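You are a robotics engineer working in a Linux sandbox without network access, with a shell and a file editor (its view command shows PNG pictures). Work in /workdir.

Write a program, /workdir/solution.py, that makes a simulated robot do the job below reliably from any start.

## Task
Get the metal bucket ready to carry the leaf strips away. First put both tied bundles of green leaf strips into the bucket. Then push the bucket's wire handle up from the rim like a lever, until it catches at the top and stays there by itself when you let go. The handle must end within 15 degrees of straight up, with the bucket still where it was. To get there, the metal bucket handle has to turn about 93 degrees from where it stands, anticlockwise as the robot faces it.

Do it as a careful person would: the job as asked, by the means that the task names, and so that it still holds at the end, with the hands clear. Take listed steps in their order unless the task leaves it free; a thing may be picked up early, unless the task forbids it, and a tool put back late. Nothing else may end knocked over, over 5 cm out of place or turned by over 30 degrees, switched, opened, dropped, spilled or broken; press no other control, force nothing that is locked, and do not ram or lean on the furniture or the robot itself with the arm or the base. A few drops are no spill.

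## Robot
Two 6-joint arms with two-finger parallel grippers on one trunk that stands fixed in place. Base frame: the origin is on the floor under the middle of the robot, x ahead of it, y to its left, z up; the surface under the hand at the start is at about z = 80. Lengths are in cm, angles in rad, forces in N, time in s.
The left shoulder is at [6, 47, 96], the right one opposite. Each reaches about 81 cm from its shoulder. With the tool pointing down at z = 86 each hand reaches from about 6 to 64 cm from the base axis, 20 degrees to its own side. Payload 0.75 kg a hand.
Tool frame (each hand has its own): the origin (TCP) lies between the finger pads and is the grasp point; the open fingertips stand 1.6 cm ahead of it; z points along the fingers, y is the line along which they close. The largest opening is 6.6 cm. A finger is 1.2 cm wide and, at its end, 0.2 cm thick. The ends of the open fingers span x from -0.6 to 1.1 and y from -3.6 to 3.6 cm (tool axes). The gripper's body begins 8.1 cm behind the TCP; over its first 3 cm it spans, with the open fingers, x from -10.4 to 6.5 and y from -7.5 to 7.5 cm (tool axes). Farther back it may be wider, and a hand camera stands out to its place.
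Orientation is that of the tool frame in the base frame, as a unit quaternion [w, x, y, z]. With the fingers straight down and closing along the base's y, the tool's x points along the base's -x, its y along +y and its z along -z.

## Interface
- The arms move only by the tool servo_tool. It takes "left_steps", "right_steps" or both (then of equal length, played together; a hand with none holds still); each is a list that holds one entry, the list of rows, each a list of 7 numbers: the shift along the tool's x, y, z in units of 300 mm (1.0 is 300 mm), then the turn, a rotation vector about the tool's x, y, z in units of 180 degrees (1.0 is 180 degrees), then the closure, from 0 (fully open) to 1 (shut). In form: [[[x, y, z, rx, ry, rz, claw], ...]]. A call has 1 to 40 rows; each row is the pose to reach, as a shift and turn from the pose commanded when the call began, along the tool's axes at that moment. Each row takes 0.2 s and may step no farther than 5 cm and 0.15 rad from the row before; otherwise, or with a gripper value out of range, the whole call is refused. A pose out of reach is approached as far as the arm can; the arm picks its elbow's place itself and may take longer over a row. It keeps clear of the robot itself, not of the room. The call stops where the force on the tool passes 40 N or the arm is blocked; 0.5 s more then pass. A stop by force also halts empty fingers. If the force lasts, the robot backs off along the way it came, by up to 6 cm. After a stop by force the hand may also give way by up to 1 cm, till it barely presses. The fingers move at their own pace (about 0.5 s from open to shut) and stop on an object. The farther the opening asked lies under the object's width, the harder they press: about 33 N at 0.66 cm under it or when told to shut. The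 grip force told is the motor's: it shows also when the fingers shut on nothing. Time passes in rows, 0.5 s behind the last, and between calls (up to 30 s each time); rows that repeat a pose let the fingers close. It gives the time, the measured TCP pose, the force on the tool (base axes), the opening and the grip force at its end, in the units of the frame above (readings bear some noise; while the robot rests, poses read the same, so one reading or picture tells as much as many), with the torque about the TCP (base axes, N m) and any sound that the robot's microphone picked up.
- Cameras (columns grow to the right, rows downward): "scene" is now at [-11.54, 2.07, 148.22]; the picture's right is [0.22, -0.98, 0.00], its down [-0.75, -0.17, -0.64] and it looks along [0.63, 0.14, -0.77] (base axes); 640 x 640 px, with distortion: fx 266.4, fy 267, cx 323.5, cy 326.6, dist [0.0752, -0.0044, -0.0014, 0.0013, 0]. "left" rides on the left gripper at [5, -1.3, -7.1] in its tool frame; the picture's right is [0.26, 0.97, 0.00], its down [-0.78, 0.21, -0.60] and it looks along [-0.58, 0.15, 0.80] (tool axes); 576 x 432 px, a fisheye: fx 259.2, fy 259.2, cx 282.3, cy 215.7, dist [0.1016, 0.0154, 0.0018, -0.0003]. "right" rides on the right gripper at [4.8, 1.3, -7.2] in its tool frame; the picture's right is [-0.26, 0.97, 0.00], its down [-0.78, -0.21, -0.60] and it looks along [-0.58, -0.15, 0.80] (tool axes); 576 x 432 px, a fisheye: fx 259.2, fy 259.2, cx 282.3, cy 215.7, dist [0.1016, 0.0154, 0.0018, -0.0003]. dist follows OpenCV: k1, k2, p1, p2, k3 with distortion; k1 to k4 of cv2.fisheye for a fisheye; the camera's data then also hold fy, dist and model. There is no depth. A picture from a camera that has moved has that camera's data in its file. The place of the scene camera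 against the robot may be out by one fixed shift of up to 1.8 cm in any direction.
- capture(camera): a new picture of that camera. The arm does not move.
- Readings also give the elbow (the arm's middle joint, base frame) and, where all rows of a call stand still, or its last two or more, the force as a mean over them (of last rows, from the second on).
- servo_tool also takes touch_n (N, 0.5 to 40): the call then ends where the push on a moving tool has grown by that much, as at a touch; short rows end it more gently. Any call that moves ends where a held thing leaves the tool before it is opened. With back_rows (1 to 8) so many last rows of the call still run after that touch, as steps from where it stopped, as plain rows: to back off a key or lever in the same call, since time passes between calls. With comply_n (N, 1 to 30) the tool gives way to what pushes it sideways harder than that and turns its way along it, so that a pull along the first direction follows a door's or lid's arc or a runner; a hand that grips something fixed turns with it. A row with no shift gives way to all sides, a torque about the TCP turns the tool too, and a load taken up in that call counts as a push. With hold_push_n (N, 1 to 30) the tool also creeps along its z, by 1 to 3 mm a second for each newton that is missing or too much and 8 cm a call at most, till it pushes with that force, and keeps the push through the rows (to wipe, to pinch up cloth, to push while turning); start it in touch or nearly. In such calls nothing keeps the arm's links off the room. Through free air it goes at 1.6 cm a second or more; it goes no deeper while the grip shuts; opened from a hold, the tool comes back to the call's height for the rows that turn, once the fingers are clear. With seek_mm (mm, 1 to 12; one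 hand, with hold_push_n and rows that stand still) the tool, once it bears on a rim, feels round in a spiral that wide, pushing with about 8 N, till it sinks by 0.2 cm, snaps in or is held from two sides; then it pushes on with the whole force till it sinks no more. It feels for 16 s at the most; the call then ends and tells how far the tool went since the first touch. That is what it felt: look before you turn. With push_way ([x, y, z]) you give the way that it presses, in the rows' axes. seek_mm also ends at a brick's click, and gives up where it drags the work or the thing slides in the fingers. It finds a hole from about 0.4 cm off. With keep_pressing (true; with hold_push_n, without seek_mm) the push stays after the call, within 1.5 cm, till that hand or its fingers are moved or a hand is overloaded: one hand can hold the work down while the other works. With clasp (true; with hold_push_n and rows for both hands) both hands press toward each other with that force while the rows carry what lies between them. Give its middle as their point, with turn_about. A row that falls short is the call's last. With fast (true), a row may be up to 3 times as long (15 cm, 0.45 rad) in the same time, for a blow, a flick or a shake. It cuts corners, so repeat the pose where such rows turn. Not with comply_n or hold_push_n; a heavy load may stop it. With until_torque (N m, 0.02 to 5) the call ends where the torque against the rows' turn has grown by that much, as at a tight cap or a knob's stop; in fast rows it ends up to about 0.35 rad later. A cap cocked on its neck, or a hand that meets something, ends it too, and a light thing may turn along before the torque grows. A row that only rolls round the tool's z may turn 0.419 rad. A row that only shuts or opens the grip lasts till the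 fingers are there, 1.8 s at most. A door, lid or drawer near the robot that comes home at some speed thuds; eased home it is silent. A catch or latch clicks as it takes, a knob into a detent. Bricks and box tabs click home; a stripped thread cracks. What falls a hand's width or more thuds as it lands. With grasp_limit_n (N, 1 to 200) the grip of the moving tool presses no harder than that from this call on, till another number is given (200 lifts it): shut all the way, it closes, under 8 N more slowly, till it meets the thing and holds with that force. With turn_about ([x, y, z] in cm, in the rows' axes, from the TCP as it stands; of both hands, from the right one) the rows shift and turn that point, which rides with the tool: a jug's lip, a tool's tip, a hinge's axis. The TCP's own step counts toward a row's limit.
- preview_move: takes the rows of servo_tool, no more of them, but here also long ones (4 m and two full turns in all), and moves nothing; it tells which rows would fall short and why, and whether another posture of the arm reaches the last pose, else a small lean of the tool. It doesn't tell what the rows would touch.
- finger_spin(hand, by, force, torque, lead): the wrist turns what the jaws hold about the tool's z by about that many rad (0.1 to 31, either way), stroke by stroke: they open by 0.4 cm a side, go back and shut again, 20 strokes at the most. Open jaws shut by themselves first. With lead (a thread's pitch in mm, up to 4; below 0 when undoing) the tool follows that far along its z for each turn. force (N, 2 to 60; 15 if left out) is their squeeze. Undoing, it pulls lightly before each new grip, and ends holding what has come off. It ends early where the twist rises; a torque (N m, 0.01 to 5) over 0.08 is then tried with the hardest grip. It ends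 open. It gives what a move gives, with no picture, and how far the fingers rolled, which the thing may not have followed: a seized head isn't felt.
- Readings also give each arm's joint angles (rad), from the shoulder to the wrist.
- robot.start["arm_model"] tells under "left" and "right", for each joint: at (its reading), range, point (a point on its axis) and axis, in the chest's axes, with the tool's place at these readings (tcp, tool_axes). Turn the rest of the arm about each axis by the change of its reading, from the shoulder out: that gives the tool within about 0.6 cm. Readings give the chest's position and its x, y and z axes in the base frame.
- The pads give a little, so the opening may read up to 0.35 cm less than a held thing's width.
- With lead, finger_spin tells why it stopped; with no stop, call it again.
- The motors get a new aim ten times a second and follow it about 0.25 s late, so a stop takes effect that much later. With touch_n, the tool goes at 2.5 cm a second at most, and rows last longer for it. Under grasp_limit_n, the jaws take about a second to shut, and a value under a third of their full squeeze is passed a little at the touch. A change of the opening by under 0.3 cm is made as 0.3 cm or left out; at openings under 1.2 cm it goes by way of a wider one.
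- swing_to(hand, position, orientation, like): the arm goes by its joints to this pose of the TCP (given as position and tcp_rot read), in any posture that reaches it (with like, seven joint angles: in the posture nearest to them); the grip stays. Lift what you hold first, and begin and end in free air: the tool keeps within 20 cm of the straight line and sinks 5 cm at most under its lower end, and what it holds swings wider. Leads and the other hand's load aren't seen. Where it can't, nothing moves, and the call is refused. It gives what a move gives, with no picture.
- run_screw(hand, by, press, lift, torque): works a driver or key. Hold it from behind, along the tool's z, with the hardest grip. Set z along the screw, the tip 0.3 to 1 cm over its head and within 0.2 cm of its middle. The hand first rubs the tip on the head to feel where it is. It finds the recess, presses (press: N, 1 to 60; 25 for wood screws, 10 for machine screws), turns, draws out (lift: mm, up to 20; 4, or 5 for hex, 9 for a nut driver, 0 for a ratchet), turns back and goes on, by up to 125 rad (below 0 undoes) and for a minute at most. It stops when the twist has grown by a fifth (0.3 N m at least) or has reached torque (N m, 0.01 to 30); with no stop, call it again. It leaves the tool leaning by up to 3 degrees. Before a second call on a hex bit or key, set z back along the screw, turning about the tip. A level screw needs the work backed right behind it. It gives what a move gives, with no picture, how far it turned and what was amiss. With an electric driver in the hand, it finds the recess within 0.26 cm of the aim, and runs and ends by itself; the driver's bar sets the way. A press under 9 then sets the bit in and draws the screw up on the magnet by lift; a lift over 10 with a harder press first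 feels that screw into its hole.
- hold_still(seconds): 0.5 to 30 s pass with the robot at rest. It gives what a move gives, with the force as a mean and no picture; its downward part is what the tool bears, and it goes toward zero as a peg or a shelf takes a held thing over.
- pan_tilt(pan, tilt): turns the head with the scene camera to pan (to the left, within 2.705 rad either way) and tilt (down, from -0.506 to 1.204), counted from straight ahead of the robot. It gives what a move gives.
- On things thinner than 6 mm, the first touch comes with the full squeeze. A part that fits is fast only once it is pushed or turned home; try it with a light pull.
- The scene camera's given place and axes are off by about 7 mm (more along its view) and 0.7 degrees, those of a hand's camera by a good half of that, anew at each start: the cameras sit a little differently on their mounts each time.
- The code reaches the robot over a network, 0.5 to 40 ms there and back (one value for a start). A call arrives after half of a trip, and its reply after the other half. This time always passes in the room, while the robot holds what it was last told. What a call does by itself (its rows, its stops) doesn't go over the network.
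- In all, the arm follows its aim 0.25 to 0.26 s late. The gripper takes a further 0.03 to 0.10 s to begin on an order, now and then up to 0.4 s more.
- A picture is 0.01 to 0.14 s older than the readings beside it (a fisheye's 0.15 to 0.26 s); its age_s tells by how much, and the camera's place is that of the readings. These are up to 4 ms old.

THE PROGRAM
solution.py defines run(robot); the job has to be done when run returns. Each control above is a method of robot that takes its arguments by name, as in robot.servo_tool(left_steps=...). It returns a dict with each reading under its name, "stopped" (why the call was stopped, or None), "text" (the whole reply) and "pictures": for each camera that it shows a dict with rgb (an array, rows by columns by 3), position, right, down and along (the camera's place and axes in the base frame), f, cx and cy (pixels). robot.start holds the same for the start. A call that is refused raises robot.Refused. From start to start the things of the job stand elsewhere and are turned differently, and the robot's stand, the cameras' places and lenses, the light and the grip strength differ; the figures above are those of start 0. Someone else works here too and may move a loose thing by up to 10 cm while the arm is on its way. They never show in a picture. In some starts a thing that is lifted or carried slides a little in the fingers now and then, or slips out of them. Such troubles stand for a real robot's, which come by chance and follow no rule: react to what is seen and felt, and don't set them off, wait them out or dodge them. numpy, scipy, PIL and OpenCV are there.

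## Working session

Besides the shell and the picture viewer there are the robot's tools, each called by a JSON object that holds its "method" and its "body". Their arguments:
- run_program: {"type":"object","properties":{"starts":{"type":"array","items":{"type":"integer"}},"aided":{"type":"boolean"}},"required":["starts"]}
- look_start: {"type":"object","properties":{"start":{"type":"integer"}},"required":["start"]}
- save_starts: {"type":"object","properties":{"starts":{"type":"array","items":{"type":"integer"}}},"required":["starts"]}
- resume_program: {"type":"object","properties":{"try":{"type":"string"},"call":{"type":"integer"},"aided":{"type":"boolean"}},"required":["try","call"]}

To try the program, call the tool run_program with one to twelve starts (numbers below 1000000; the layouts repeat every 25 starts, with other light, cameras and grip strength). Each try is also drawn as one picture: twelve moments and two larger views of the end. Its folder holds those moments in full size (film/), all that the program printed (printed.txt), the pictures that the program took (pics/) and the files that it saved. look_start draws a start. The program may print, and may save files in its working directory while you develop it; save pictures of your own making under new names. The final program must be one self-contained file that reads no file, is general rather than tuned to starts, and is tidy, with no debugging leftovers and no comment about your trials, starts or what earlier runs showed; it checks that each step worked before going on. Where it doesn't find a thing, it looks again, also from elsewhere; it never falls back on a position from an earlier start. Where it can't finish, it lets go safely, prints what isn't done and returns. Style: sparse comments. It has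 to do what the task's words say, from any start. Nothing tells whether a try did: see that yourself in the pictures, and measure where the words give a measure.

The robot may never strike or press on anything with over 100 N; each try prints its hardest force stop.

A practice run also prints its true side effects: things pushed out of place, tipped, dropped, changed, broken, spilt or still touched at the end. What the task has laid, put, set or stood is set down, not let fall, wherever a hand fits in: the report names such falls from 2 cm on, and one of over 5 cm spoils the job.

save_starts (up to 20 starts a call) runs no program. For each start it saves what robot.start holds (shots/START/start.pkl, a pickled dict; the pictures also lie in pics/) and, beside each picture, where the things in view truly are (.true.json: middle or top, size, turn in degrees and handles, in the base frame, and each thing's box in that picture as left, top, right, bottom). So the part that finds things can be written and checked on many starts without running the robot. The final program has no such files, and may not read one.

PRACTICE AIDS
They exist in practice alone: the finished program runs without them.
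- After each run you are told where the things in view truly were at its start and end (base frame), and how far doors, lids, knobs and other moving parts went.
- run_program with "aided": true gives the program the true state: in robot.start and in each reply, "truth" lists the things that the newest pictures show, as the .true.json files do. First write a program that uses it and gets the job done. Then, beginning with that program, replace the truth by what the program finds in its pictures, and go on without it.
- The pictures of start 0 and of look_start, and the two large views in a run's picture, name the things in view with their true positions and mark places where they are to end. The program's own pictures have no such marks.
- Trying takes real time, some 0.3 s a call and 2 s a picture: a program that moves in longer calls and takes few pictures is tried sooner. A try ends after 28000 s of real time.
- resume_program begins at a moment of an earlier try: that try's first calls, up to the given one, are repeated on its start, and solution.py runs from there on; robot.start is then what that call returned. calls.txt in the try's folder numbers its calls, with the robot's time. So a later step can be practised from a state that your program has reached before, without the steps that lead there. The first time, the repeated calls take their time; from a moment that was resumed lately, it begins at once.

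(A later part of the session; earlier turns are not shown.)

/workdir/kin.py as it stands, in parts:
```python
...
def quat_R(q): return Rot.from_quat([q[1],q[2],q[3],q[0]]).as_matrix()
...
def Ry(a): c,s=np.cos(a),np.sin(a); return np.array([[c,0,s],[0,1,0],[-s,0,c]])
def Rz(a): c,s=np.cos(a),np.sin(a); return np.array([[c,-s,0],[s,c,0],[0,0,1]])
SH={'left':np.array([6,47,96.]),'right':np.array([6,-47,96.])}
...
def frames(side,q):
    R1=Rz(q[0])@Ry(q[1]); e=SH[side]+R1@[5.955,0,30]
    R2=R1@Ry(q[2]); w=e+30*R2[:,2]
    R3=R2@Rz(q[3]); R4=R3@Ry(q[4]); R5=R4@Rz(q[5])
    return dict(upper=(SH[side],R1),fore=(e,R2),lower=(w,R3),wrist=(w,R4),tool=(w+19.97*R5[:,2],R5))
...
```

View /workdir/v/a.png

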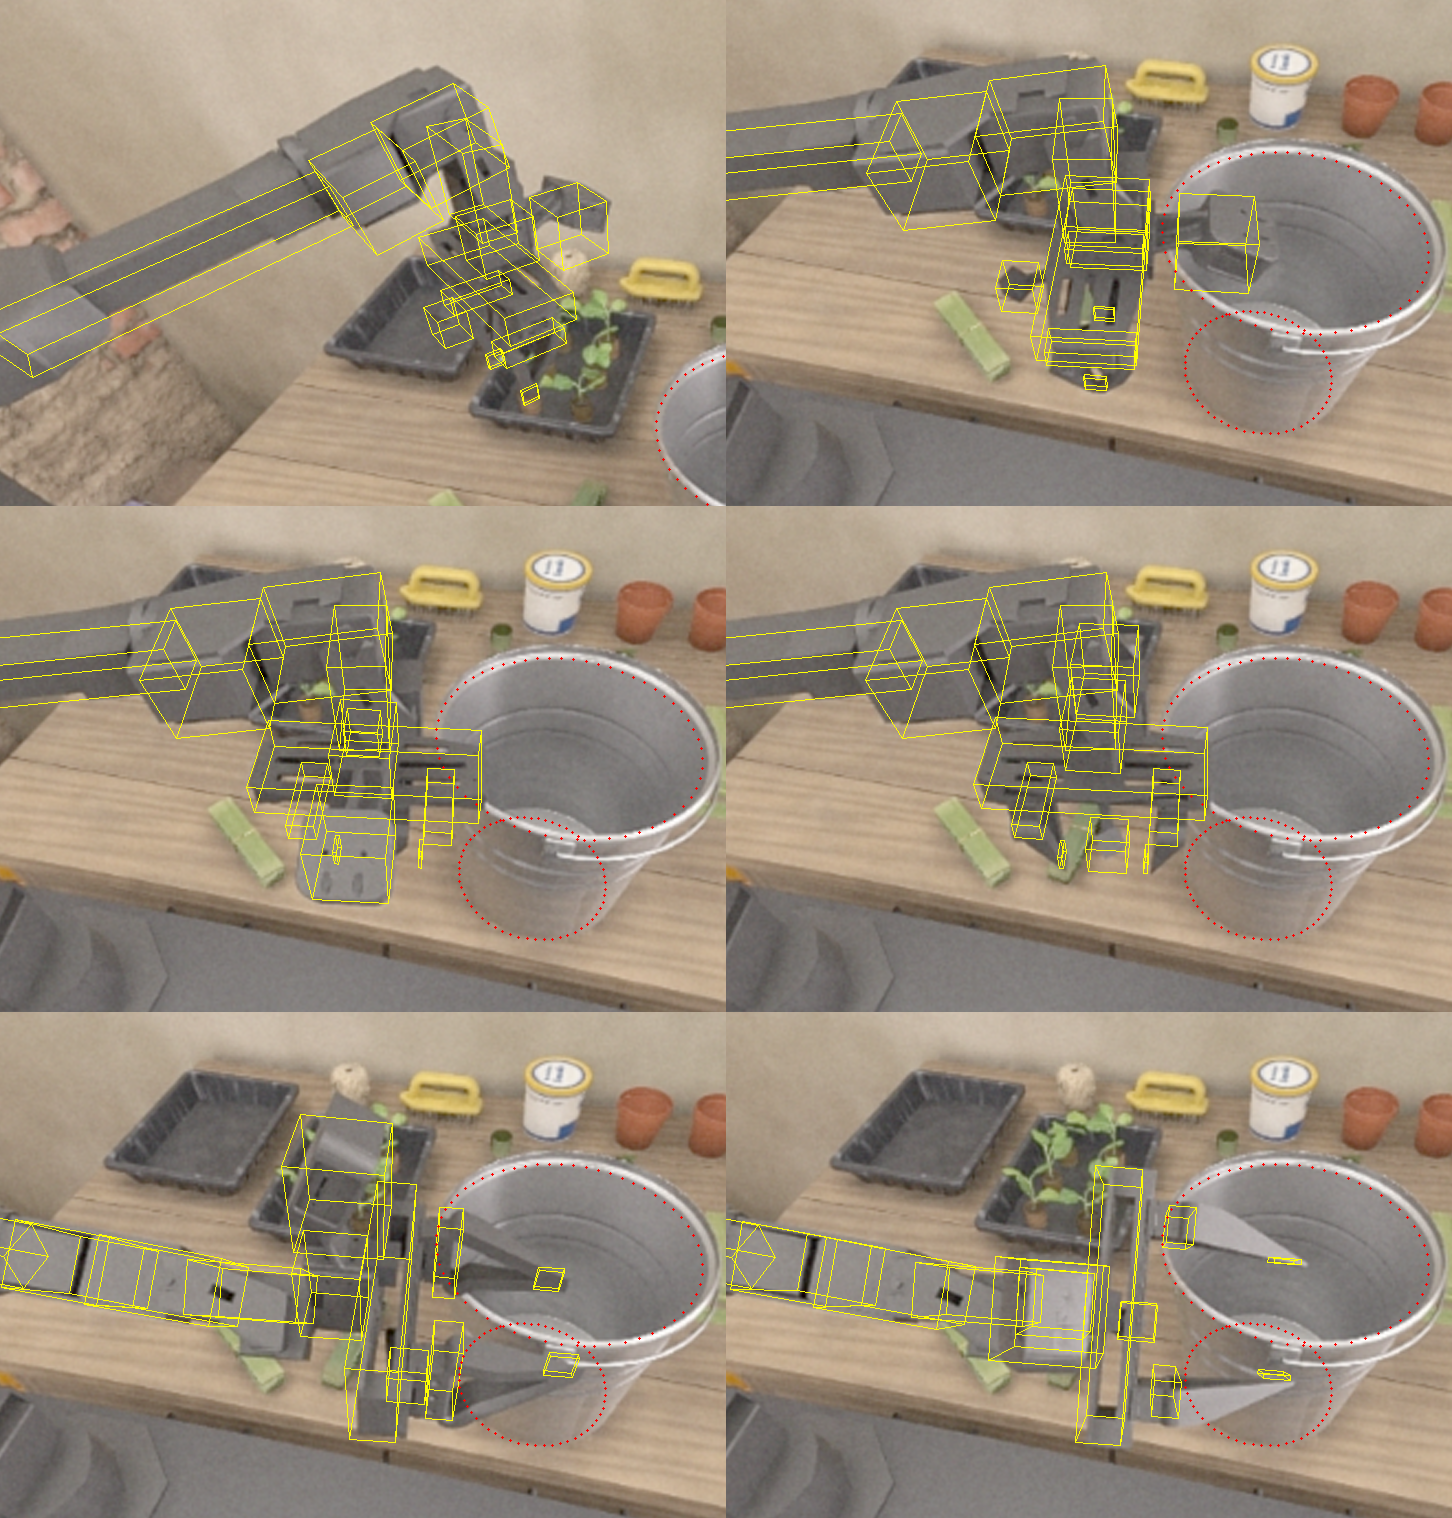

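```bash
cd /workdir; cat >> kin.py <<'E'
import itertools
UP=np.hypot(5.955,30);OFF=np.arctan2(5.955,30)
LIM=np.array([[-3.05,3.05],[-1.81,1.22],[0.035,3.1],[-3.05,3.05],[-1.83,2.19],[-3.05,3.05]])
def ik(side,p,R):
    w=p-19.97*R[:,2]-SH[side];d=np.linalg.norm(w)
    c=(d*d-UP**2-900)/(60*UP)
    if abs(c)>=1: return None
    b=np.arccos(c)
    q0=np.arctan2(w[1],w[0]);q1=np.arctan2(np.hypot(w[0],w[1]),w[2])-np.arctan2(30*np.sin(b),UP+30*c)-OFF;q2=b+OFF
    M=(Rz(q0)@Ry(q1+q2)).T@R
    return np.array([q0,q1,q2,np.arctan2(M[1,2],M[0,2]),np.arccos(np.clip(M[2,2],-1,1)),np.arctan2(M[2,1],-M[2,0])])
def box(x,y,z,h=1.3):
    g=[np.linspace(a,b,max(2,int(abs(b-a)/h)+1)) for a,b in (x,y,z)]
    P=np.array(list(itertools.product(*g)))
    on=sum(((P[:,i]==g[i][0])|(P[:,i]==g[i][-1])).astype(int) for i in range(3))
    return P[on>=2]
def fingers(w):
    P=[]
    for t in np.linspace(0,1,6):
        for x in (-.5-2.5*t,.9+2.1*t):
            for y in (w/2,w/2+.3+2.2*t):
                P+=[(x,y,1.6-6.8*t),(x,-y,1.6-6.8*t)]
    return np.array(P)
BODY=dict(tool=np.vstack([box((-3.3,3),(-7.5,7.5),(-10.6,-8.1)),box((-10.4,-5.5),(-2.2,2.2),(-13.8,-9.3)),box((4,6.5),(-2.5,2.5),(-9,-6.5)),box((-3.6,2),(-1.8,1.8),(-14.2,-10.6))]),
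 wrist=box((-3.6,3.6),(-2.8,2.8),(2,6.5)),lower=np.vstack([box((-1.9,1.9),(-2.7,2.7),(-5,1.5)),box((-1.9,1.9),(-4.8,1.7),(-10,-5))]),fore=box((-1.5,1.5),(-1.5,1.5),(0,20)))
def cloud(side,q,w):
    F=frames(side,q)
    return np.vstack([F[k][0]+P@F[k][1].T for k,P in BODY.items()]+[F['tool'][0]+fingers(w)@F['tool'][1].T])
def dbucket(P,c):
    r=np.hypot(P[:,0]-c[0],P[:,1]-c[1]);z=P[:,2]
    t=np.clip(((r-9.9)*3.5+(z-80)*25.7)/(3.5**2+25.7**2),0,1)
    return np.hypot(r-9.9-3.5*t,z-80-25.7*t)-0.35
def toolR(az,pitch,roll=0): return Rz(az)@Ry(np.pi-pitch)@Rz(roll)
E
cat > depth.py <<'E'
from kin import *
for c in [(36,3),(36,-2),(46,3),(41,-2),(46,-2),(41,-7),(41,-12)]:
    v=np.array(c)-SH['left'][:2];D=np.linalg.norm(v);az=np.arctan2(v[1],v[0]);u=v/D
    for roll in (0,1.57,3.0):
      out=[]
      for m in (1,2):
        best=(200,)
        for pitch in np.radians(np.arange(-5,45,5)):
            for dr in np.arange(-8,6,1.):
                for z in np.arange(82,min(100,best[0]),.5):
                    q=ik('left',np.r_[c+u*dr,z],toolR(az,pitch,roll))
                    if q is None or q[1]>1.21 or q[2]<.35: continue
                    if dbucket(cloud('left',q,4.6),c).min()>m: best=(z,round(np.degrees(pitch)),dr,q[1:3].round(2));break
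        out.append(best)
      print(c,round(D,1),roll,[' '.join(map(str,b)) for b in out])
E
time python3 depth.py
```

```text
(36, 3) 53.3 0 ['84.0 0 -1.0 [0.72 1.22]', '86.5 -5 -2.0 [0.72 1.14]']
(36, 3) 53.3 1.57 ['86.5 -5 -1.0 [0.76 1.06]', '93.5 0 0.0 [0.67 0.98]']
(36, 3) 53.3 3.0 ['84.5 0 1.0 [0.79 1.07]', '86.0 5 2.0 [0.74 1.11]']
(36, -2) 57.5 0 ['87.0 0 -3.0 [0.77 1.02]', '88.5 5 -2.0 [0.72 1.05]']
(36, -2) 57.5 1.57 ['87.5 5 1.0 [0.88 0.8 ]', '93.5 0 0.0 [0.95 0.46]']
(36, -2) 57.5 3.0 ['87.5 5 1.0 [0.88 0.8 ]', '89.5 10 3.0 [0.89 0.72]']
(46, 3) 59.5 0 ['87.5 5 -3.0 [0.78 0.99]', '89.5 5 -2.0 [0.81 0.86]']
(46, 3) 59.5 1.57 ['88.5 15 2.0 [0.85 0.84]', '94.5 15 3.0 [0.94 0.48]']
(46, 3) 59.5 3.0 ['89.0 10 2.0 [0.96 0.6 ]', '91.5 20 5.0 [0.93 0.6 ]']
(41, -2) 60.2 0 ['88.0 5 -3.0 [0.81 0.91]', '89.5 10 -1.0 [0.81 0.86]']
(41, -2) 60.2 1.57 ['89.5 10 1.0 [0.94 0.62]', '94.5 20 4.0 [0.94 0.49]']
(41, -2) 60.2 3.0 ['90.0 15 3.0 [0.97 0.57]', '94.0 25 5.0 [0.87 0.65]']
(46, -2) 63.3 0 ['89.5 10 -2.0 [0.94 0.61]', '91.0 15 -1.0 [0.89 0.68]']
(46, -2) 63.3 1.57 ['91.0 20 2.0 [1.01 0.47]', '97.0 30 4.0 [0.94 0.44]']
(46, -2) 63.3 3.0 ['92.5 30 5.0 [0.99 0.5 ]', '200']
(41, -7) 64.4 0 ['90.0 15 -1.0 [0.98 0.54]', '91.5 15 -1.0 [0.99 0.47]']
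(41, -7) 64.4 1.57 ['92.5 30 4.0 [1.   0.48]', '99.0 35 4.0 [0.92 0.45]']
(41, -7) 64.4 3.0 ['200', '200']
(41, -12) 68.6 0 ['93.0 30 0.0 [1.05 0.38]', '96.0 35 1.0 [1.02 0.35]']
(41, -12) 68.6 1.57 ['200', '200']
(41, -12) 68.6 3.0 ['200', '200']
real	0m15.979s
user	0m16.140s
sys	0m0.032s
```

```bash
cd /workdir; cat > arm0.py <<'E'
import pickle
LOG=[]
def rv(R): return Rot.from_matrix(R).as_rotvec()
class Arm:
    def __init__(s,robot,side):
        s.r=robot;s.side=side;s.last=robot.start
        s.p,s.R=s.meas();s.claw=0
    def meas(s): return np.array(s.last[s.side+'_position']),quat_R(s.last[s.side+'_tcp_rot'])
    def play(s,poses,claw=None,tag='',**kw):
        if claw is not None:s.claw=claw
        while poses:
            part,poses=poses[:40],poses[40:]
            rows=[[float(x) for x in (*(s.R.T@(p-s.p)/30),*(rv(s.R.T@R)/np.pi),s.claw)] for p,R in part]
            o=s.r.servo_tool(**{s.side+'_steps':[rows]},**kw);s.last=o;LOG.append(o)
            s.p,s.R=part[-1];p,R=s.meas()
            extra=[l for l in o['text'].split('\n') if not l.startswith(('left_','right_','chest','head','time')) and 'allow' not in l]
            print(len(LOG),tag,o['time'],'cmd',s.p.round(1),'err',(p-s.p).round(2),np.degrees(rv(R@s.R.T)).round(1),'F',o[s.side+'_force'],'w',o[s.side+'_width'],o[s.side+'_finger_force'],o['stopped'],extra)
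            if o['stopped']: s.p,s.R=p,R;break
        return o
    def go(s,p,R=None,step=3,hold=0,**kw):
        R=s.R if R is None else R
        d=np.array(p,float)-s.p;w=rv(s.R.T@R)
        n=int(max(1,np.ceil(np.linalg.norm(d)/step),np.ceil(np.linalg.norm(w)/0.12)))
        return s.play([(s.p+d*k/n,s.R@Rot.from_rotvec(w*k/n).as_matrix()) for k in list(range(1,n+1))+[n]*hold],**kw)
    def joint(s,p,R,**kw):
        a=ik(s.side,s.p,s.R);b=ik(s.side,np.array(p,float),R)
        for n in range(2,200):
            P=[frames(s.side,a+(b-a)*k/n)['tool'] for k in range(n+1)]
            if all(np.linalg.norm(x[0]-y[0])<3.5 and np.linalg.norm(rv(x[1].T@y[1]))<.13 for x,y in zip(P,P[1:])): break
        return s.play(P[1:],**kw)
    def grip(s,claw,n=3,**kw): return s.play([(s.p,s.R)]*n,claw=claw,**kw)
def cap(robot,c):
    o=robot.capture(camera=c);LOG.append(o)
    if 'truth' in o: print('   ',len(LOG),c,[(t['name'][6:],t['centre'],t.get('yaw',t.get('now')),t.get('tilt'),t.get('foot_top_z')) for t in o['truth'] if 'bu' in t['name']])
    return o
E
cat > exp.py <<'E'
def run(robot):
    L=Arm(robot,'left')
    T=robot.start['truth']
    c=np.array([t for t in T if t['name']=='metal bucket'][0]['centre'][:2])
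    Bs=sorted([t for t in T if 'bundle' in t['name']],key=lambda t:-t['centre'][1])
    v=c-SH['left'][:2];D=np.linalg.norm(v);az=np.arctan2(v[1],v[0]);u=v/D
    for i,b in enumerate(Bs):
        yaw=np.radians((b['yaw']+90)%180-90);d=np.array([np.cos(yaw),np.sin(yaw),0])
        end=(i==0) if c[1]<0 else (i==1)
        tilt=np.radians(40) if end else 0
        R=toolR(yaw,tilt);p=np.array(b['centre'])-d*(5.7 if end else 0);p[2]=82.2
        L.joint(p-R[:,2]*10,R,tag='pre');cap(robot,'left');cap(robot,'scene')
        L.go(p,step=1.5,hold=1,tag='at');cap(robot,'left')
        L.grip(1,grasp_limit_n=15,tag='grip');cap(robot,'left');cap(robot,'scene')
        L.go(p+[0,0,8],tag='lift');cap(robot,'left')
        L.go(p+[0,0,38],toolR(yaw,np.radians(40)),tag='lift')
        R=toolR(az,np.radians(5));q=np.r_[c-2.5*u,120]
        L.joint(q,toolR(az,np.radians(25)),tag='over');cap(robot,'left');cap(robot,'scene')
        q[2]=105;L.go(q,R,step=2,tag='in');cap(robot,'left');cap(robot,'scene')
        q[2]=92;L.go(q,R,step=1,tag='in');cap(robot,'left')
        q[2]=89;L.go(q,R,step=.5,tag='in');cap(robot,'left');cap(robot,'scene')
        L.grip(0.2,tag='open');cap(robot,'left')
        q[2]=105;L.go(q,R,step=2,tag='out')
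        q[2]=115;L.go(q,toolR(az,np.radians(20)),step=2,tag='out');cap(robot,'left')
        L.joint([33,33,112],toolR(0,0.3))
    pickle.dump(LOG,open('log.pkl','wb'))
E
cat kin.py arm0.py exp.py > solution.py
```

```text
(no output)
```

{"method": "run_program", "body": {"starts": [0,16], "aided": true}}

```text
start 0: the program crashed; ended at 12 s after 11 calls; force stops 0; side effects: bench bundle is still touched; picture: runs/004_start0/film.png
truly, at the start (base frame, cm): fresh strip bundle middle [31.1, 37.6, 81.3], turned -129.0 degrees; metal bucket middle [36.0, -2.0, 93.0], turned 0.0 degrees; fresh strip bundle middle [35.6, 23.3, 81.3], turned 173.0 degrees; metal bucket handle middle [36.0, -11.3, 103.5], turned to 93.0 degrees (shut 93.0, open -93.0); leaf trimming middle [54.0, -48.5, 80.2], turned 25.0 degrees; part of a fresh leaf strip middle [52.2, -32.3, 80.4], turned to -3.8 degrees (shut 0.0, open 45.0); cabbage seedling middle [58.8, 37.8, 86.5], turned 0.0 degrees; part of a fresh leaf strip middle [52.1, -30.9, 80.2], turned to -3.8 degrees (shut 0.0, open 45.0)
truly, at the end (base frame, cm): fresh strip bundle middle [31.0, 37.8, 118.4], turned -131.0 degrees; metal bucket middle [36.0, -2.0, 93.0], turned 0.0 degrees; fresh strip bundle middle [35.6, 23.3, 81.3], turned 173.0 degrees; metal bucket handle middle [36.0, -11.3, 103.5], turned to 93.0 degrees (shut 93.0, open -93.0); leaf trimming middle [54.0, -48.5, 80.2], turned 25.0 degrees; part of a fresh leaf strip middle [52.2, -32.3, 80.4], turned to -3.8 degrees (shut 0.0, open 45.0); part of a fresh leaf strip middle [52.1, -30.9, 80.2], turned to -3.8 degrees (shut 0.0, open 45.0)
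truly, parts that move: metal bucket handle turns from 93 (shut) to -93 (open) degrees: 93 at the start, 93 to 93 on the way, 93 at the end; part of a fresh leaf strip turns from 0 (shut) to 45 (open) degrees: -3.8 at the start, -3.8 to -3.8 on the way, -3.8 at the end; part of a fresh leaf strip turns from 0 (shut) to 45 (open) degrees: -3.8 at the start, -3.8 to -3.8 on the way, -3.8 at the end; left bench drawer slides from 0 (shut) to 320 (open) mm: 0 at the start, 0 to 0 on the way, 0 at the end
6.0, -2.0, 93.0], 0.0, 0, [80.0, 106.0]), ('strip bundle', [35.6, 23.3, 81.3], 173.0, 0, [80.0, 82.6]), ('bucket handle', [36.0, -11.3, 103.5], 93.0, None, None)]
    3 scene [('strip bundle', [31.1, 37.6, 81.3], -129.0, 0, [80.0, 82.6]), ('bucket', [36.0, -2.0, 93.0], 0.0, 0, [80.0, 106.0]), ('strip bundle', [35.6, 23.3, 81.3], 173.0, 0, [80.0, 82.6]), ('bucket handle', [36.0, -11.3, 103.5], 93.0, None, None)]
4 at 5.2 cmd [27.5 33.2 82.2] err [ 0.26 -0.19  0.27] [-0.3 -0.4 -0.1] F [0.9, -3.6, 5.9] w 6.59 0.1 None []
    5 left [('strip bundle', [31.1, 37.6, 81.3], -129.0, 0, [80.0, 82.6]), ('bucket', [36.0, -2.0, 93.0], 0.0, 0, [80.0, 106.0]), ('strip bundle', [35.6, 23.3, 81.3], 173.0, 0, [80.0, 82.6]), ('bucket handle', [36.0, -11.3, 103.5], 93.0, None, None)]
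6 grip 7.9 cmd [27.5 33.2 82.2] err [ 0.26 -0.19  0.27] [-0.3 -0.4 -0.1] F [0.6, -3.3, 5.1] w 3.31 12.5 None []
    7 left [('strip bundle', [31.0, 37.7, 81.3], -130.0, 0, [80.0, 82.6]), ('bucket', [36.0, -2.0, 93.0], 0.0, 0, [80.0, 106.0]), ('strip bundle', [35.6, 23.3, 81.3], 173.0, 0, [80.0, 82.6]), ('bucket handle', [36.0, -11.3, 103.5], 93.0, None, None)]
    8 scene [('strip bundle', [31.0, 37.7, 81.3], -130.0, 0, [80.0, 82.6]), ('bucket', [36.0, -2.0, 93.0], 0.0, 0, [80.0, 106.0]), ('strip bundle', [35.6, 23.3, 81.3], 173.0, 0, [80.0, 82.6]), ('bucket handle', [36.0, -11.3, 103.5], 93.0, None, None)]
9 lift 9.1 cmd [27.5 33.2 90.2] err [ 0.07  0.28 -0.68] [1.5 0.4 0. ] F [0.9, 1.7, -9.7] w 3.31 12.4 None []
    10 left [('strip bundle', [30.9, 38.1, 88.4], -130.0, 2, [86.9, 89.8]), ('bucket', [36.0, -2.0, 93.0], 0.0, 0, [80.0, 106.0]), ('strip bundle', [35.6, 23.3, 81.3], 173.0, 0, [80.0, 82.6]), ('bucket handle', [36.0, -11.3, 103.5], 93.0, None, None)]
11 lift 11.7 cmd [ 27.5  33.2 120.2] err [-0.27  0.19 -0.24] [ 0.2 -0.1 -0. ] F [-2.9, 9.1, -12.1] w 3.31 12.7 None []
Traceback (most recent call last):
  File "solution.py", line 113, in run
    L.joint(q,toolR(az,np.radians(25)),tag='over');cap(robot,'left');cap(robot,'scene')
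    ~~~~~~~^^^^^^^^^^^^^^^^^^^^^^^^^^^^^^^^^^^^^^^
  File "solution.py", line 88, in joint
    P=[frames(s.side,a+(b-a)*k/n)['tool'] for k in range(n+1)]
                        ~^~
TypeError: unsupported operand type(s) for -: 'NoneType' and 'float'

start 16: the program ran to its end; ended at 58 s after 56 calls; force stops 0; side effects: bench bundle was dropped, not set down; fresh strip bundle was let fall 5 cm into its place; picture: runs/004_start16/film.png
truly, at the start (base frame, cm): fresh strip bundle middle [28.9, 46.2, 81.3], turned 11.0 degrees; metal bucket middle [36.0, 3.0, 93.0], turned 0.0 degrees; fresh strip bundle middle [35.1, 24.4, 81.3], turned 20.0 degrees; metal bucket handle middle [36.0, -6.3, 103.5], turned to 93.0 degrees (shut 93.0, open -93.0); leaf trimming middle [54.0, -43.5, 80.2], turned 25.0 degrees; cabbage seedling middle [58.8, 42.8, 86.5], turned 0.0 degrees
truly, at the end (base frame, cm): fresh strip bundle middle [36.0, 3.4, 81.7], turned -49.0 degrees; metal bucket middle [36.1, 1.7, 93.0], turned 3.0 degrees; fresh strip bundle middle [38.0, 1.9, 84.3], turned -60.0 degrees; metal bucket handle middle [36.5, -7.6, 103.5], turned to 93.0 degrees (shut 93.0, open -93.0); cabbage seedling middle [57.5, 34.0, 86.3], turned 0.0 degrees; cabbage seedling middle [58.8, 42.8, 86.5], turned 0.0 degrees; leaf trimming middle [54.0, -43.5, 80.2], turned 25.0 degrees; cabbage seedling middle [65.6, 32.9, 86.0], turned 0.0 degrees; seedling tray middle [66.5, 38.5, 82.5], turned 0.0 degrees
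truly, parts that move: metal bucket handle turns from 93 (shut) to -93 (open) degrees: 93 at the start, 93 to 93 on the way, 93 at the end; left bench drawer slides from 0 (shut) to 320 (open) mm: 0 at the start, 0 to 0 on the way, 0 at the end; part of a fresh leaf strip turns from 0 (shut) to 45 (open) degrees: 3.8 at the start, 3.8 to 3.8 on the way, 3.8 at the end; part of a fresh leaf strip turns from 0 (shut) to 45 (open) degrees: 3.7 at the start, 3.7 to 3.7 on the way, 3.7 at the end; part of a fresh leaf strip turns from 0 (shut) to 45 (open) degrees: 3.2 at the start, 3.2 to 3.2 on the way, 3.2 at the end; part of a fresh leaf strip turns from 0 (shut) to 45 (open) degrees: -0 at the start, -0 to -0 on the way, -0 at the end; part of a fresh leaf strip turns from 0 (shut) to 45 (open) degrees: -0 at the start, -0 to -0 on the way, -0 at the end; part of a fresh leaf strip turns from 0 (shut) to 45 (open) degrees: 0 at the start, 0 to 0 on the way, 0 at the end
105. ] err [-0.13 -0.07  0.17] [ 0.2 -0.7 -0.1] F [1.5, -2.9, 5.9] w 3.38 13.6 None []
    44 left [('strip bundle', [35.9, 3.5, 81.7], -49.0, 0, [80.4, 83.0]), ('bucket', [36.1, 1.7, 93.0], 3.0, 0, [80.0, 106.0]), ('strip bundle', [37.0, 3.0, 100.4], -47.0, 41, [94.0, 106.7]), ('bucket handle', [36.5, -7.6, 103.5], 93.0, None, None)]
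    45 scene [('strip bundle', [35.9, 3.5, 81.7], -49.0, 0, [80.4, 83.0]), ('bucket', [36.1, 1.7, 93.0], 3.0, 0, [80.0, 106.0]), ('strip bundle', [37.0, 3.0, 100.3], -47.0, 41, [94.0, 106.7]), ('bucket handle', [36.5, -7.6, 103.5], 93.0, None, None)]
46 in 48.4 cmd [34.6  5.1 92. ] err [ 0.05 -0.13  0.37] [ 0.1 -0.7 -0.3] F [1.5, -2.8, 7.2] w 3.34 12.2 None []
    47 left [('strip bundle', [36.0, 3.4, 81.7], -49.0, 0, [80.4, 83.0]), ('bucket', [36.1, 1.7, 93.0], 3.0, 0, [80.0, 106.0]), ('strip bundle', [37.1, 2.3, 88.2], -54.0, 30, [83.0, 93.4]), ('bucket handle', [36.5, -7.6, 103.5], 93.0, None, None)]
48 in 50.2 cmd [34.6  5.1 89. ] err [ 0.2  -0.15  0.38] [ 0.1 -0.6 -0.3] F [1.2, -3.2, 7.6] w 3.31 14.6 None []
    49 left [('strip bundle', [36.0, 3.4, 81.7], -49.0, 0, [80.4, 83.0]), ('bucket', [36.1, 1.7, 93.0], 3.0, 0, [80.0, 106.0]), ('strip bundle', [37.4, 1.7, 86.2], -57.0, 17, [82.5, 89.8]), ('bucket handle', [36.5, -7.6, 103.5], 93.0, None, None)]
    50 scene [('strip bundle', [36.0, 3.4, 81.7], -49.0, 0, [80.4, 83.0]), ('bucket', [36.1, 1.7, 93.0], 3.0, 0, [80.0, 106.0]), ('strip bundle', [37.4, 1.7, 86.2], -57.0, 17, [82.5, 89.8]), ('bucket handle', [36.5, -7.6, 103.5], 93.0, None, None)]
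51 open 51.6 cmd [34.6  5.1 89. ] err [ 0.15 -0.03  0.  ] [ 0.5 -0.3 -0.3] F [-3.7, 6.5, 1.8] w 5.28 0.1 None []
    52 left [('strip bundle', [36.0, 3.4, 81.7], -49.0, 0, [80.4, 83.0]), ('bucket', [36.1, 1.7, 93.0], 3.0, 0, [80.0, 106.0]), ('strip bundle', [38.0, 1.9, 84.3], -60.0, 0, [83.0, 85.6]), ('bucket handle', [36.5, -7.6, 103.5], 93.0, None, None)]
53 out 53.8 cmd [ 34.6   5.1 105. ] err [ 0.19  0.02 -1.47] [1.7 0.5 0. ] F [-6.3, 9.3, -8.6] w 5.28 0.0 None []
54 out 55.3 cmd [ 34.6   5.1 115. ] err [ 0.33 -0.35 -2.4 ] [3.  1.1 0. ] F [1.2, -0.6, -5.9] w 5.28 0.0 None []
    55 left [('strip bundle', [36.0, 3.4, 81.7], -49.0, 0, [80.4, 83.0]), ('bucket', [36.1, 1.7, 93.0], 3.0, 0, [80.0, 106.0]), ('strip bundle', [38.0, 1.9, 84.3], -60.0, 0, [83.0, 85.6]), ('bucket handle', [36.5, -7.6, 103.5], 93.0, None, None)]
56  57.7 cmd [ 33.  33. 112.] err [ 0.23 -0.51 -0.37] [ 0.9  0.8 -0.6] F [10.2, -8.1, 9.3] w 5.28 0.0 None []
```

```bash
cd /workdir; sed -e "s/('bucket handle[^)]*)//; s/strip bundle/B/g" runs/004_start16/printed.txt | sed -n 1,44p | grep -v scene | cut -c1-220; python3 -c "
import cv2,numpy as np,pickle
L=pickle.load(open('runs/004_start16/log.pkl','rb'))
ims=[]
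for n in [2,5,7,13,16,19,30,35,41,44,49,55]:
    im=L[n-1]['pictures']['left']['rgb'][...,::-1].copy();cv2.putText(im,str(n),(30,30),0,1,(0,255,255),2)
    ims.append(cv2.resize(im,None,fx=.8,fy=.8,interpolation=cv2.INTER_AREA))
cv2.imwrite('v/a.png',np.vstack([np.hstack(ims[i*3:i*3+3]) for i in range(4)]))
"
```

```text
1 pre 2.3 cmd [28.9 46.2 92.2] err [0.1  0.02 0.54] [ 0.1 -0.8 -0.2] F [0.8, 1.0, 6.4] w 6.61 0.1 None []
    2 left [('B', [28.9, 46.2, 81.3], 11.0, 0, [80.0, 82.6]), ('bucket', [36.0, 3.0, 93.0], 0.0, 0, [80.0, 106.0]), ('B', [35.1, 24.4, 81.3], 20.0, 0, [80.0, 82.6]), ]
4 at 4.5 cmd [28.9 46.2 82.2] err [ 0.42 -0.03  0.45] [ 0.1 -0.8 -0.1] F [2.7, -1.6, 8.1] w 6.61 0.1 None []
    5 left [('B', [28.9, 46.2, 81.3], 11.0, 0, [80.0, 82.6]), ('bucket', [36.0, 3.0, 93.0], 0.0, 0, [80.0, 106.0]), ('B', [35.1, 24.4, 81.3], 20.0, 0, [80.0, 82.6]), ]
6 grip 7.3 cmd [28.9 46.2 82.2] err [0.36 0.   0.38] [-0.  -0.8 -0.1] F [-0.2, 0.4, 3.8] w 3.34 13.9 None []
    7 left [('B', [28.9, 46.2, 81.3], 11.0, 0, [80.0, 82.6]), ('bucket', [36.0, 3.0, 93.0], 0.0, 0, [80.0, 106.0]), ('B', [35.1, 24.4, 81.3], 20.0, 0, [80.0, 82.6]), ]
9 lift 8.5 cmd [28.9 46.2 90.2] err [-0.28  0.11 -0.57] [ 0.1  1.2 -0.2] F [1.9, -1.5, -10.4] w 3.34 13.7 None []
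    10 left [('B', [28.2, 46.6, 88.4], 11.0, 1, [86.9, 89.9]), ('bucket', [36.0, 3.0, 93.0], 0.0, 0, [80.0, 106.0]), ('B', [35.1, 24.4, 81.3], 20.0, 0, [80.0, 82.6]), ]
11 lift 11.3 cmd [ 28.9  46.2 120.2] err [ 0.22 -0.34 -0.56] [0.4 0.9 0.1] F [1.7, -3.0, -8.1] w 3.34 13.8 None []
12 over 14.8 cmd [ 34.6   5.1 120. ] err [ 0.03  0.04 -0.2 ] [ 0.6 -0.2  0.6] F [-13.3, 20.0, -19.7] w 3.34 13.5 None []
    13 left [('B', [35.0, 5.0, 118.2], -53.0, 24, [113.8, 122.6]), ('bucket', [36.0, 3.0, 93.0], 0.0, 0, [80.0, 106.0]), ('B', [35.1, 24.4, 81.3], 20.0, 0, [80.0, 82.6]), ]
15 in 17.0 cmd [ 34.6   5.1 105. ] err [-0.07 -0.11  0.12] [ 0.1 -0.6 -0.3] F [1.9, -3.6, 7.4] w 3.34 13.3 None []
    16 left [('B', [34.7, 5.3, 103.6], -54.0, 5, [101.7, 105.6]), ('bucket', [36.0, 3.0, 93.0], 0.0, 0, [80.0, 106.0]), ('B', [35.1, 24.4, 81.3], 20.0, 0, [80.0, 82.6]), ]
18 in 20.2 cmd [34.6  5.1 92. ] err [0.08 0.02 0.34] [ 0.3 -0.6 -0.3] F [1.4, -3.1, 5.6] w 3.34 13.4 None []
    19 left [('B', [34.9, 5.5, 90.9], -55.0, 4, [88.9, 92.8]), ('bucket', [36.0, 3.0, 93.0], 0.0, 0, [80.0, 106.0]), ('B', [35.1, 24.4, 81.3], 20.0, 0, [80.0, 82.6]), ]
20 in 22.0 cmd [34.6  5.1 89. ] err [ 0.17 -0.16  0.44] [-0.1 -0.8 -0.3] F [2.1, -3.4, 6.4] w 3.34 14.1 None []
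    21 left [('B', [35.0, 5.3, 88.0], -55.0, 4, [86.0, 89.9]), ('bucket', [36.0, 3.0, 93.0], 0.0, 0, [80.0, 106.0]), ('B', [35.1, 24.4, 81.3], 20.0, 0, [80.0, 82.6]), ]
23 open 23.4 cmd [34.6  5.1 89. ] err [ 0.08 -0.03  0.24] [ 0.2 -0.5 -0. ] F [-1.4, 2.1, 3.6] w 5.24 0.1 None []
    24 left [('B', [35.9, 4.8, 81.7], -51.0, 0, [80.4, 83.0]), ('bucket', [36.0, 3.0, 93.0], 0.0, 0, [80.0, 106.0]), ('B', [35.1, 24.4, 81.3], 20.0, 0, [80.0, 82.6]), ]
25 out 25.6 cmd [ 34.6   5.1 105. ] err [ 0.14 -0.1  -1.43] [1.7 0.4 0.3] F [-6.4, 10.7, -9.3] w 5.24 0.0 None []
26 out 27.1 cmd [ 34.6   5.1 115. ] err [ 0.27 -0.49 -2.29] [3.1 1.3 0.2] F [1.8, -1.2, -6.2] w 5.24 0.1 None []
    27 left [('B', [35.9, 4.8, 81.7], -51.0, 0, [80.4, 83.0]), ('bucket', [36.0, 3.0, 93.0], 0.0, 0, [80.0, 106.0]), ('B', [35.1, 24.4, 81.3], 20.0, 0, [80.0, 82.6]), ]
28  29.5 cmd [ 33.  33. 112.] err [ 0.26 -0.53 -0.41] [ 0.9  0.6 -0.7] F [10.5, -7.2, 7.8] w 5.24 0.0 None []
29 pre 31.8 cmd [23.7 20.3 89.9] err [0.4  0.04 0.41] [-0.2 -0.3  0.5] F [-0.1, -3.7, 6.7] w 5.24 0.0 None []
    30 left [('B', [35.9, 3.7, 81.7], -49.0, 0, [80.4, 83.0]), ('bucket', [36.0, 1.8, 93.0], 3.0, 0, [80.0, 106.0]), ('B', [35.1, 24.4, 81.3], 20.0, 0, [80.0, 82.6]), ]
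32 at 34.0 cmd [29.7 22.5 82.2] err [ 0.16 -0.12  0.37] [-0.2 -0.5 -0.1] F [-0.7, -1.9, 5.6] w 5.24 0.1 None []
    33 left [('bucket', [36.0, 1.8, 93.0], 3.0, 0, [80.0, 106.0]), ('B', [35.1, 24.4, 81.3], 20.0, 0, [80.0, 82.6]), ]
34 grip 36.0 cmd [29.7 22.5 82.2] err [ 0.19 -0.14  0.33] [-0.3 -0.6 -0.2] F [0.3, -3.8, 6.6] w 3.42 14.5 None []
    35 left [('bucket', [36.0, 1.8, 93.0], 3.0, 0, [80.0, 106.0]), ('B', [35.3, 23.9, 81.3], 24.0, 0, [80.0, 82.6]), ]
37 lift 37.4 cmd [29.7 22.5 90.2] err [-0.09  0.46 -1.03] [ 2.   0.6 -0. ] F [1.2, 1.4, -10.3] w 3.38 14.5 None []
    38 left [('bucket', [36.0, 1.8, 93.0], 3.0, 0, [80.0, 106.0]), ('B', [35.1, 24.7, 87.9], 23.0, 4, [86.3, 89.5]), ]
39 lift 40.0 cmd [ 29.7  22.5 120.2] err [-0.2  -0.08 -0.42] [ 0.4  0.2 -0.2] F [-4.1, 11.9, -11.0] w 3.38 14.0 None []
40 over 43.0 cmd [ 34.6   5.1 120. ] err [-0.17 -0.15 -0.37] [ 1.1 -0.4  0.1] F [-13.7, 18.9, -17.3] w 3.38 14.2 None []
    41 left [('B', [35.9, 3.5, 81.7], -49.0, 0, [80.4, 83.0]), ('bucket', [36.1, 1.7, 93.0], 3.0, 0, [80.0, 106.0]), ('B', [37.7, 1.7, 116.0], -48.0, 22, [111.7, 120.2]), ]
43 in 45.2 cmd [ 34.6   5.1 105. ] err [-0.13 -0.07  0.17] [ 0.2 -0.7 -0.1] F [1.5, -2.9, 5.9] w 3.38 13.6 None []
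    44 left [('B', [35.9, 3.5, 81.7], -49.0, 0, [80.4, 83.0]), ('bucket', [36.1, 1.7, 93.0], 3.0, 0, [80.0, 106.0]), ('B', [37.0, 3.0, 100.4], -47.0, 41, [94.0, 106.7]), ]
```

View /workdir/v/a.png

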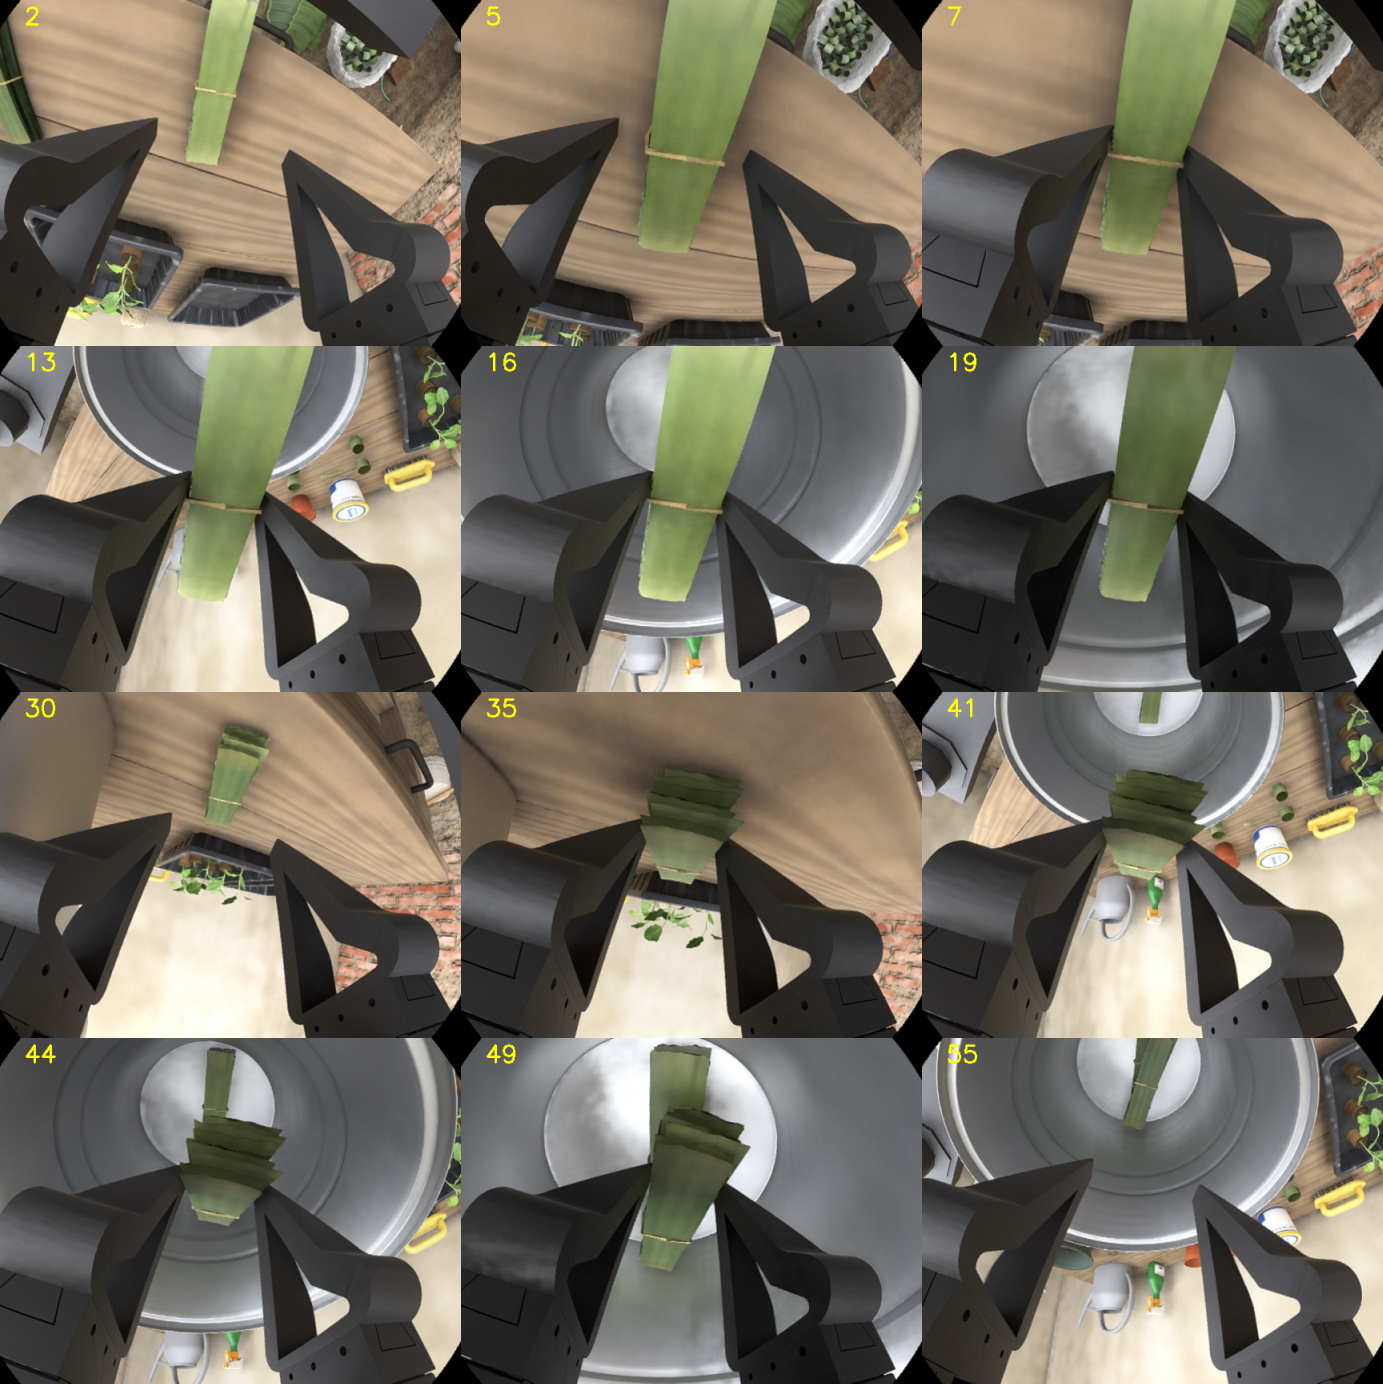

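```bash
cd /workdir; cat > exp.py <<'E'
def run(robot):
    L=Arm(robot,'left')
    T=robot.start['truth']
    c=np.array([t for t in T if t['name']=='metal bucket'][0]['centre'][:2])
    Bs=sorted([t for t in T if 'bundle' in t['name']],key=lambda t:-t['centre'][1])
    v=c-SH['left'][:2];D=np.linalg.norm(v);az=np.arctan2(v[1],v[0]);u=v/D
    for i,b in enumerate(Bs[:1]):
        yaw=np.radians((b['yaw']+90)%180-90);d=np.array([np.cos(yaw),np.sin(yaw),0])
        tilt=np.radians(45)
        R=toolR(yaw,tilt);p=np.array(b['centre'])-d*6.5;p[2]=82.2
        L.joint(p-R[:,2]*10,R,tag='pre');cap(robot,'left');cap(robot,'scene')
        L.go(p,step=1.5,hold=1,tag='at');cap(robot,'left')
        L.grip(1,grasp_limit_n=15,tag='grip');cap(robot,'left');cap(robot,'scene')
        L.go(p+[0,0,8],tag='lift');cap(robot,'left')
        L.go(p+[0,0,34],toolR(yaw,np.radians(45)),tag='lift')
        R=toolR(az,np.radians(0));q=np.r_[c-3.5*u,114]
        L.joint(q,toolR(az,np.radians(40)),tag='over');cap(robot,'left');cap(robot,'scene')
        q[2]=100;L.go(q,R,step=2,tag='in');cap(robot,'left');cap(robot,'scene')
        q[2]=92 if c[1]>0 else 94.5;L.go(q,R,step=1,tag='in');cap(robot,'left')
        L.grip(0.2,tag='open');cap(robot,'left')
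        q[2]=100;L.go(q,R,step=2,tag='out')
        q[2]=115;L.go(q,toolR(az,np.radians(40)),step=2,tag='out');cap(robot,'left')
        L.joint([33,43,115],toolR(0,0.3))
    pickle.dump(LOG,open('log.pkl','wb'))
E
cat kin.py arm0.py exp.py > solution.py
```

```text
(no output)
```

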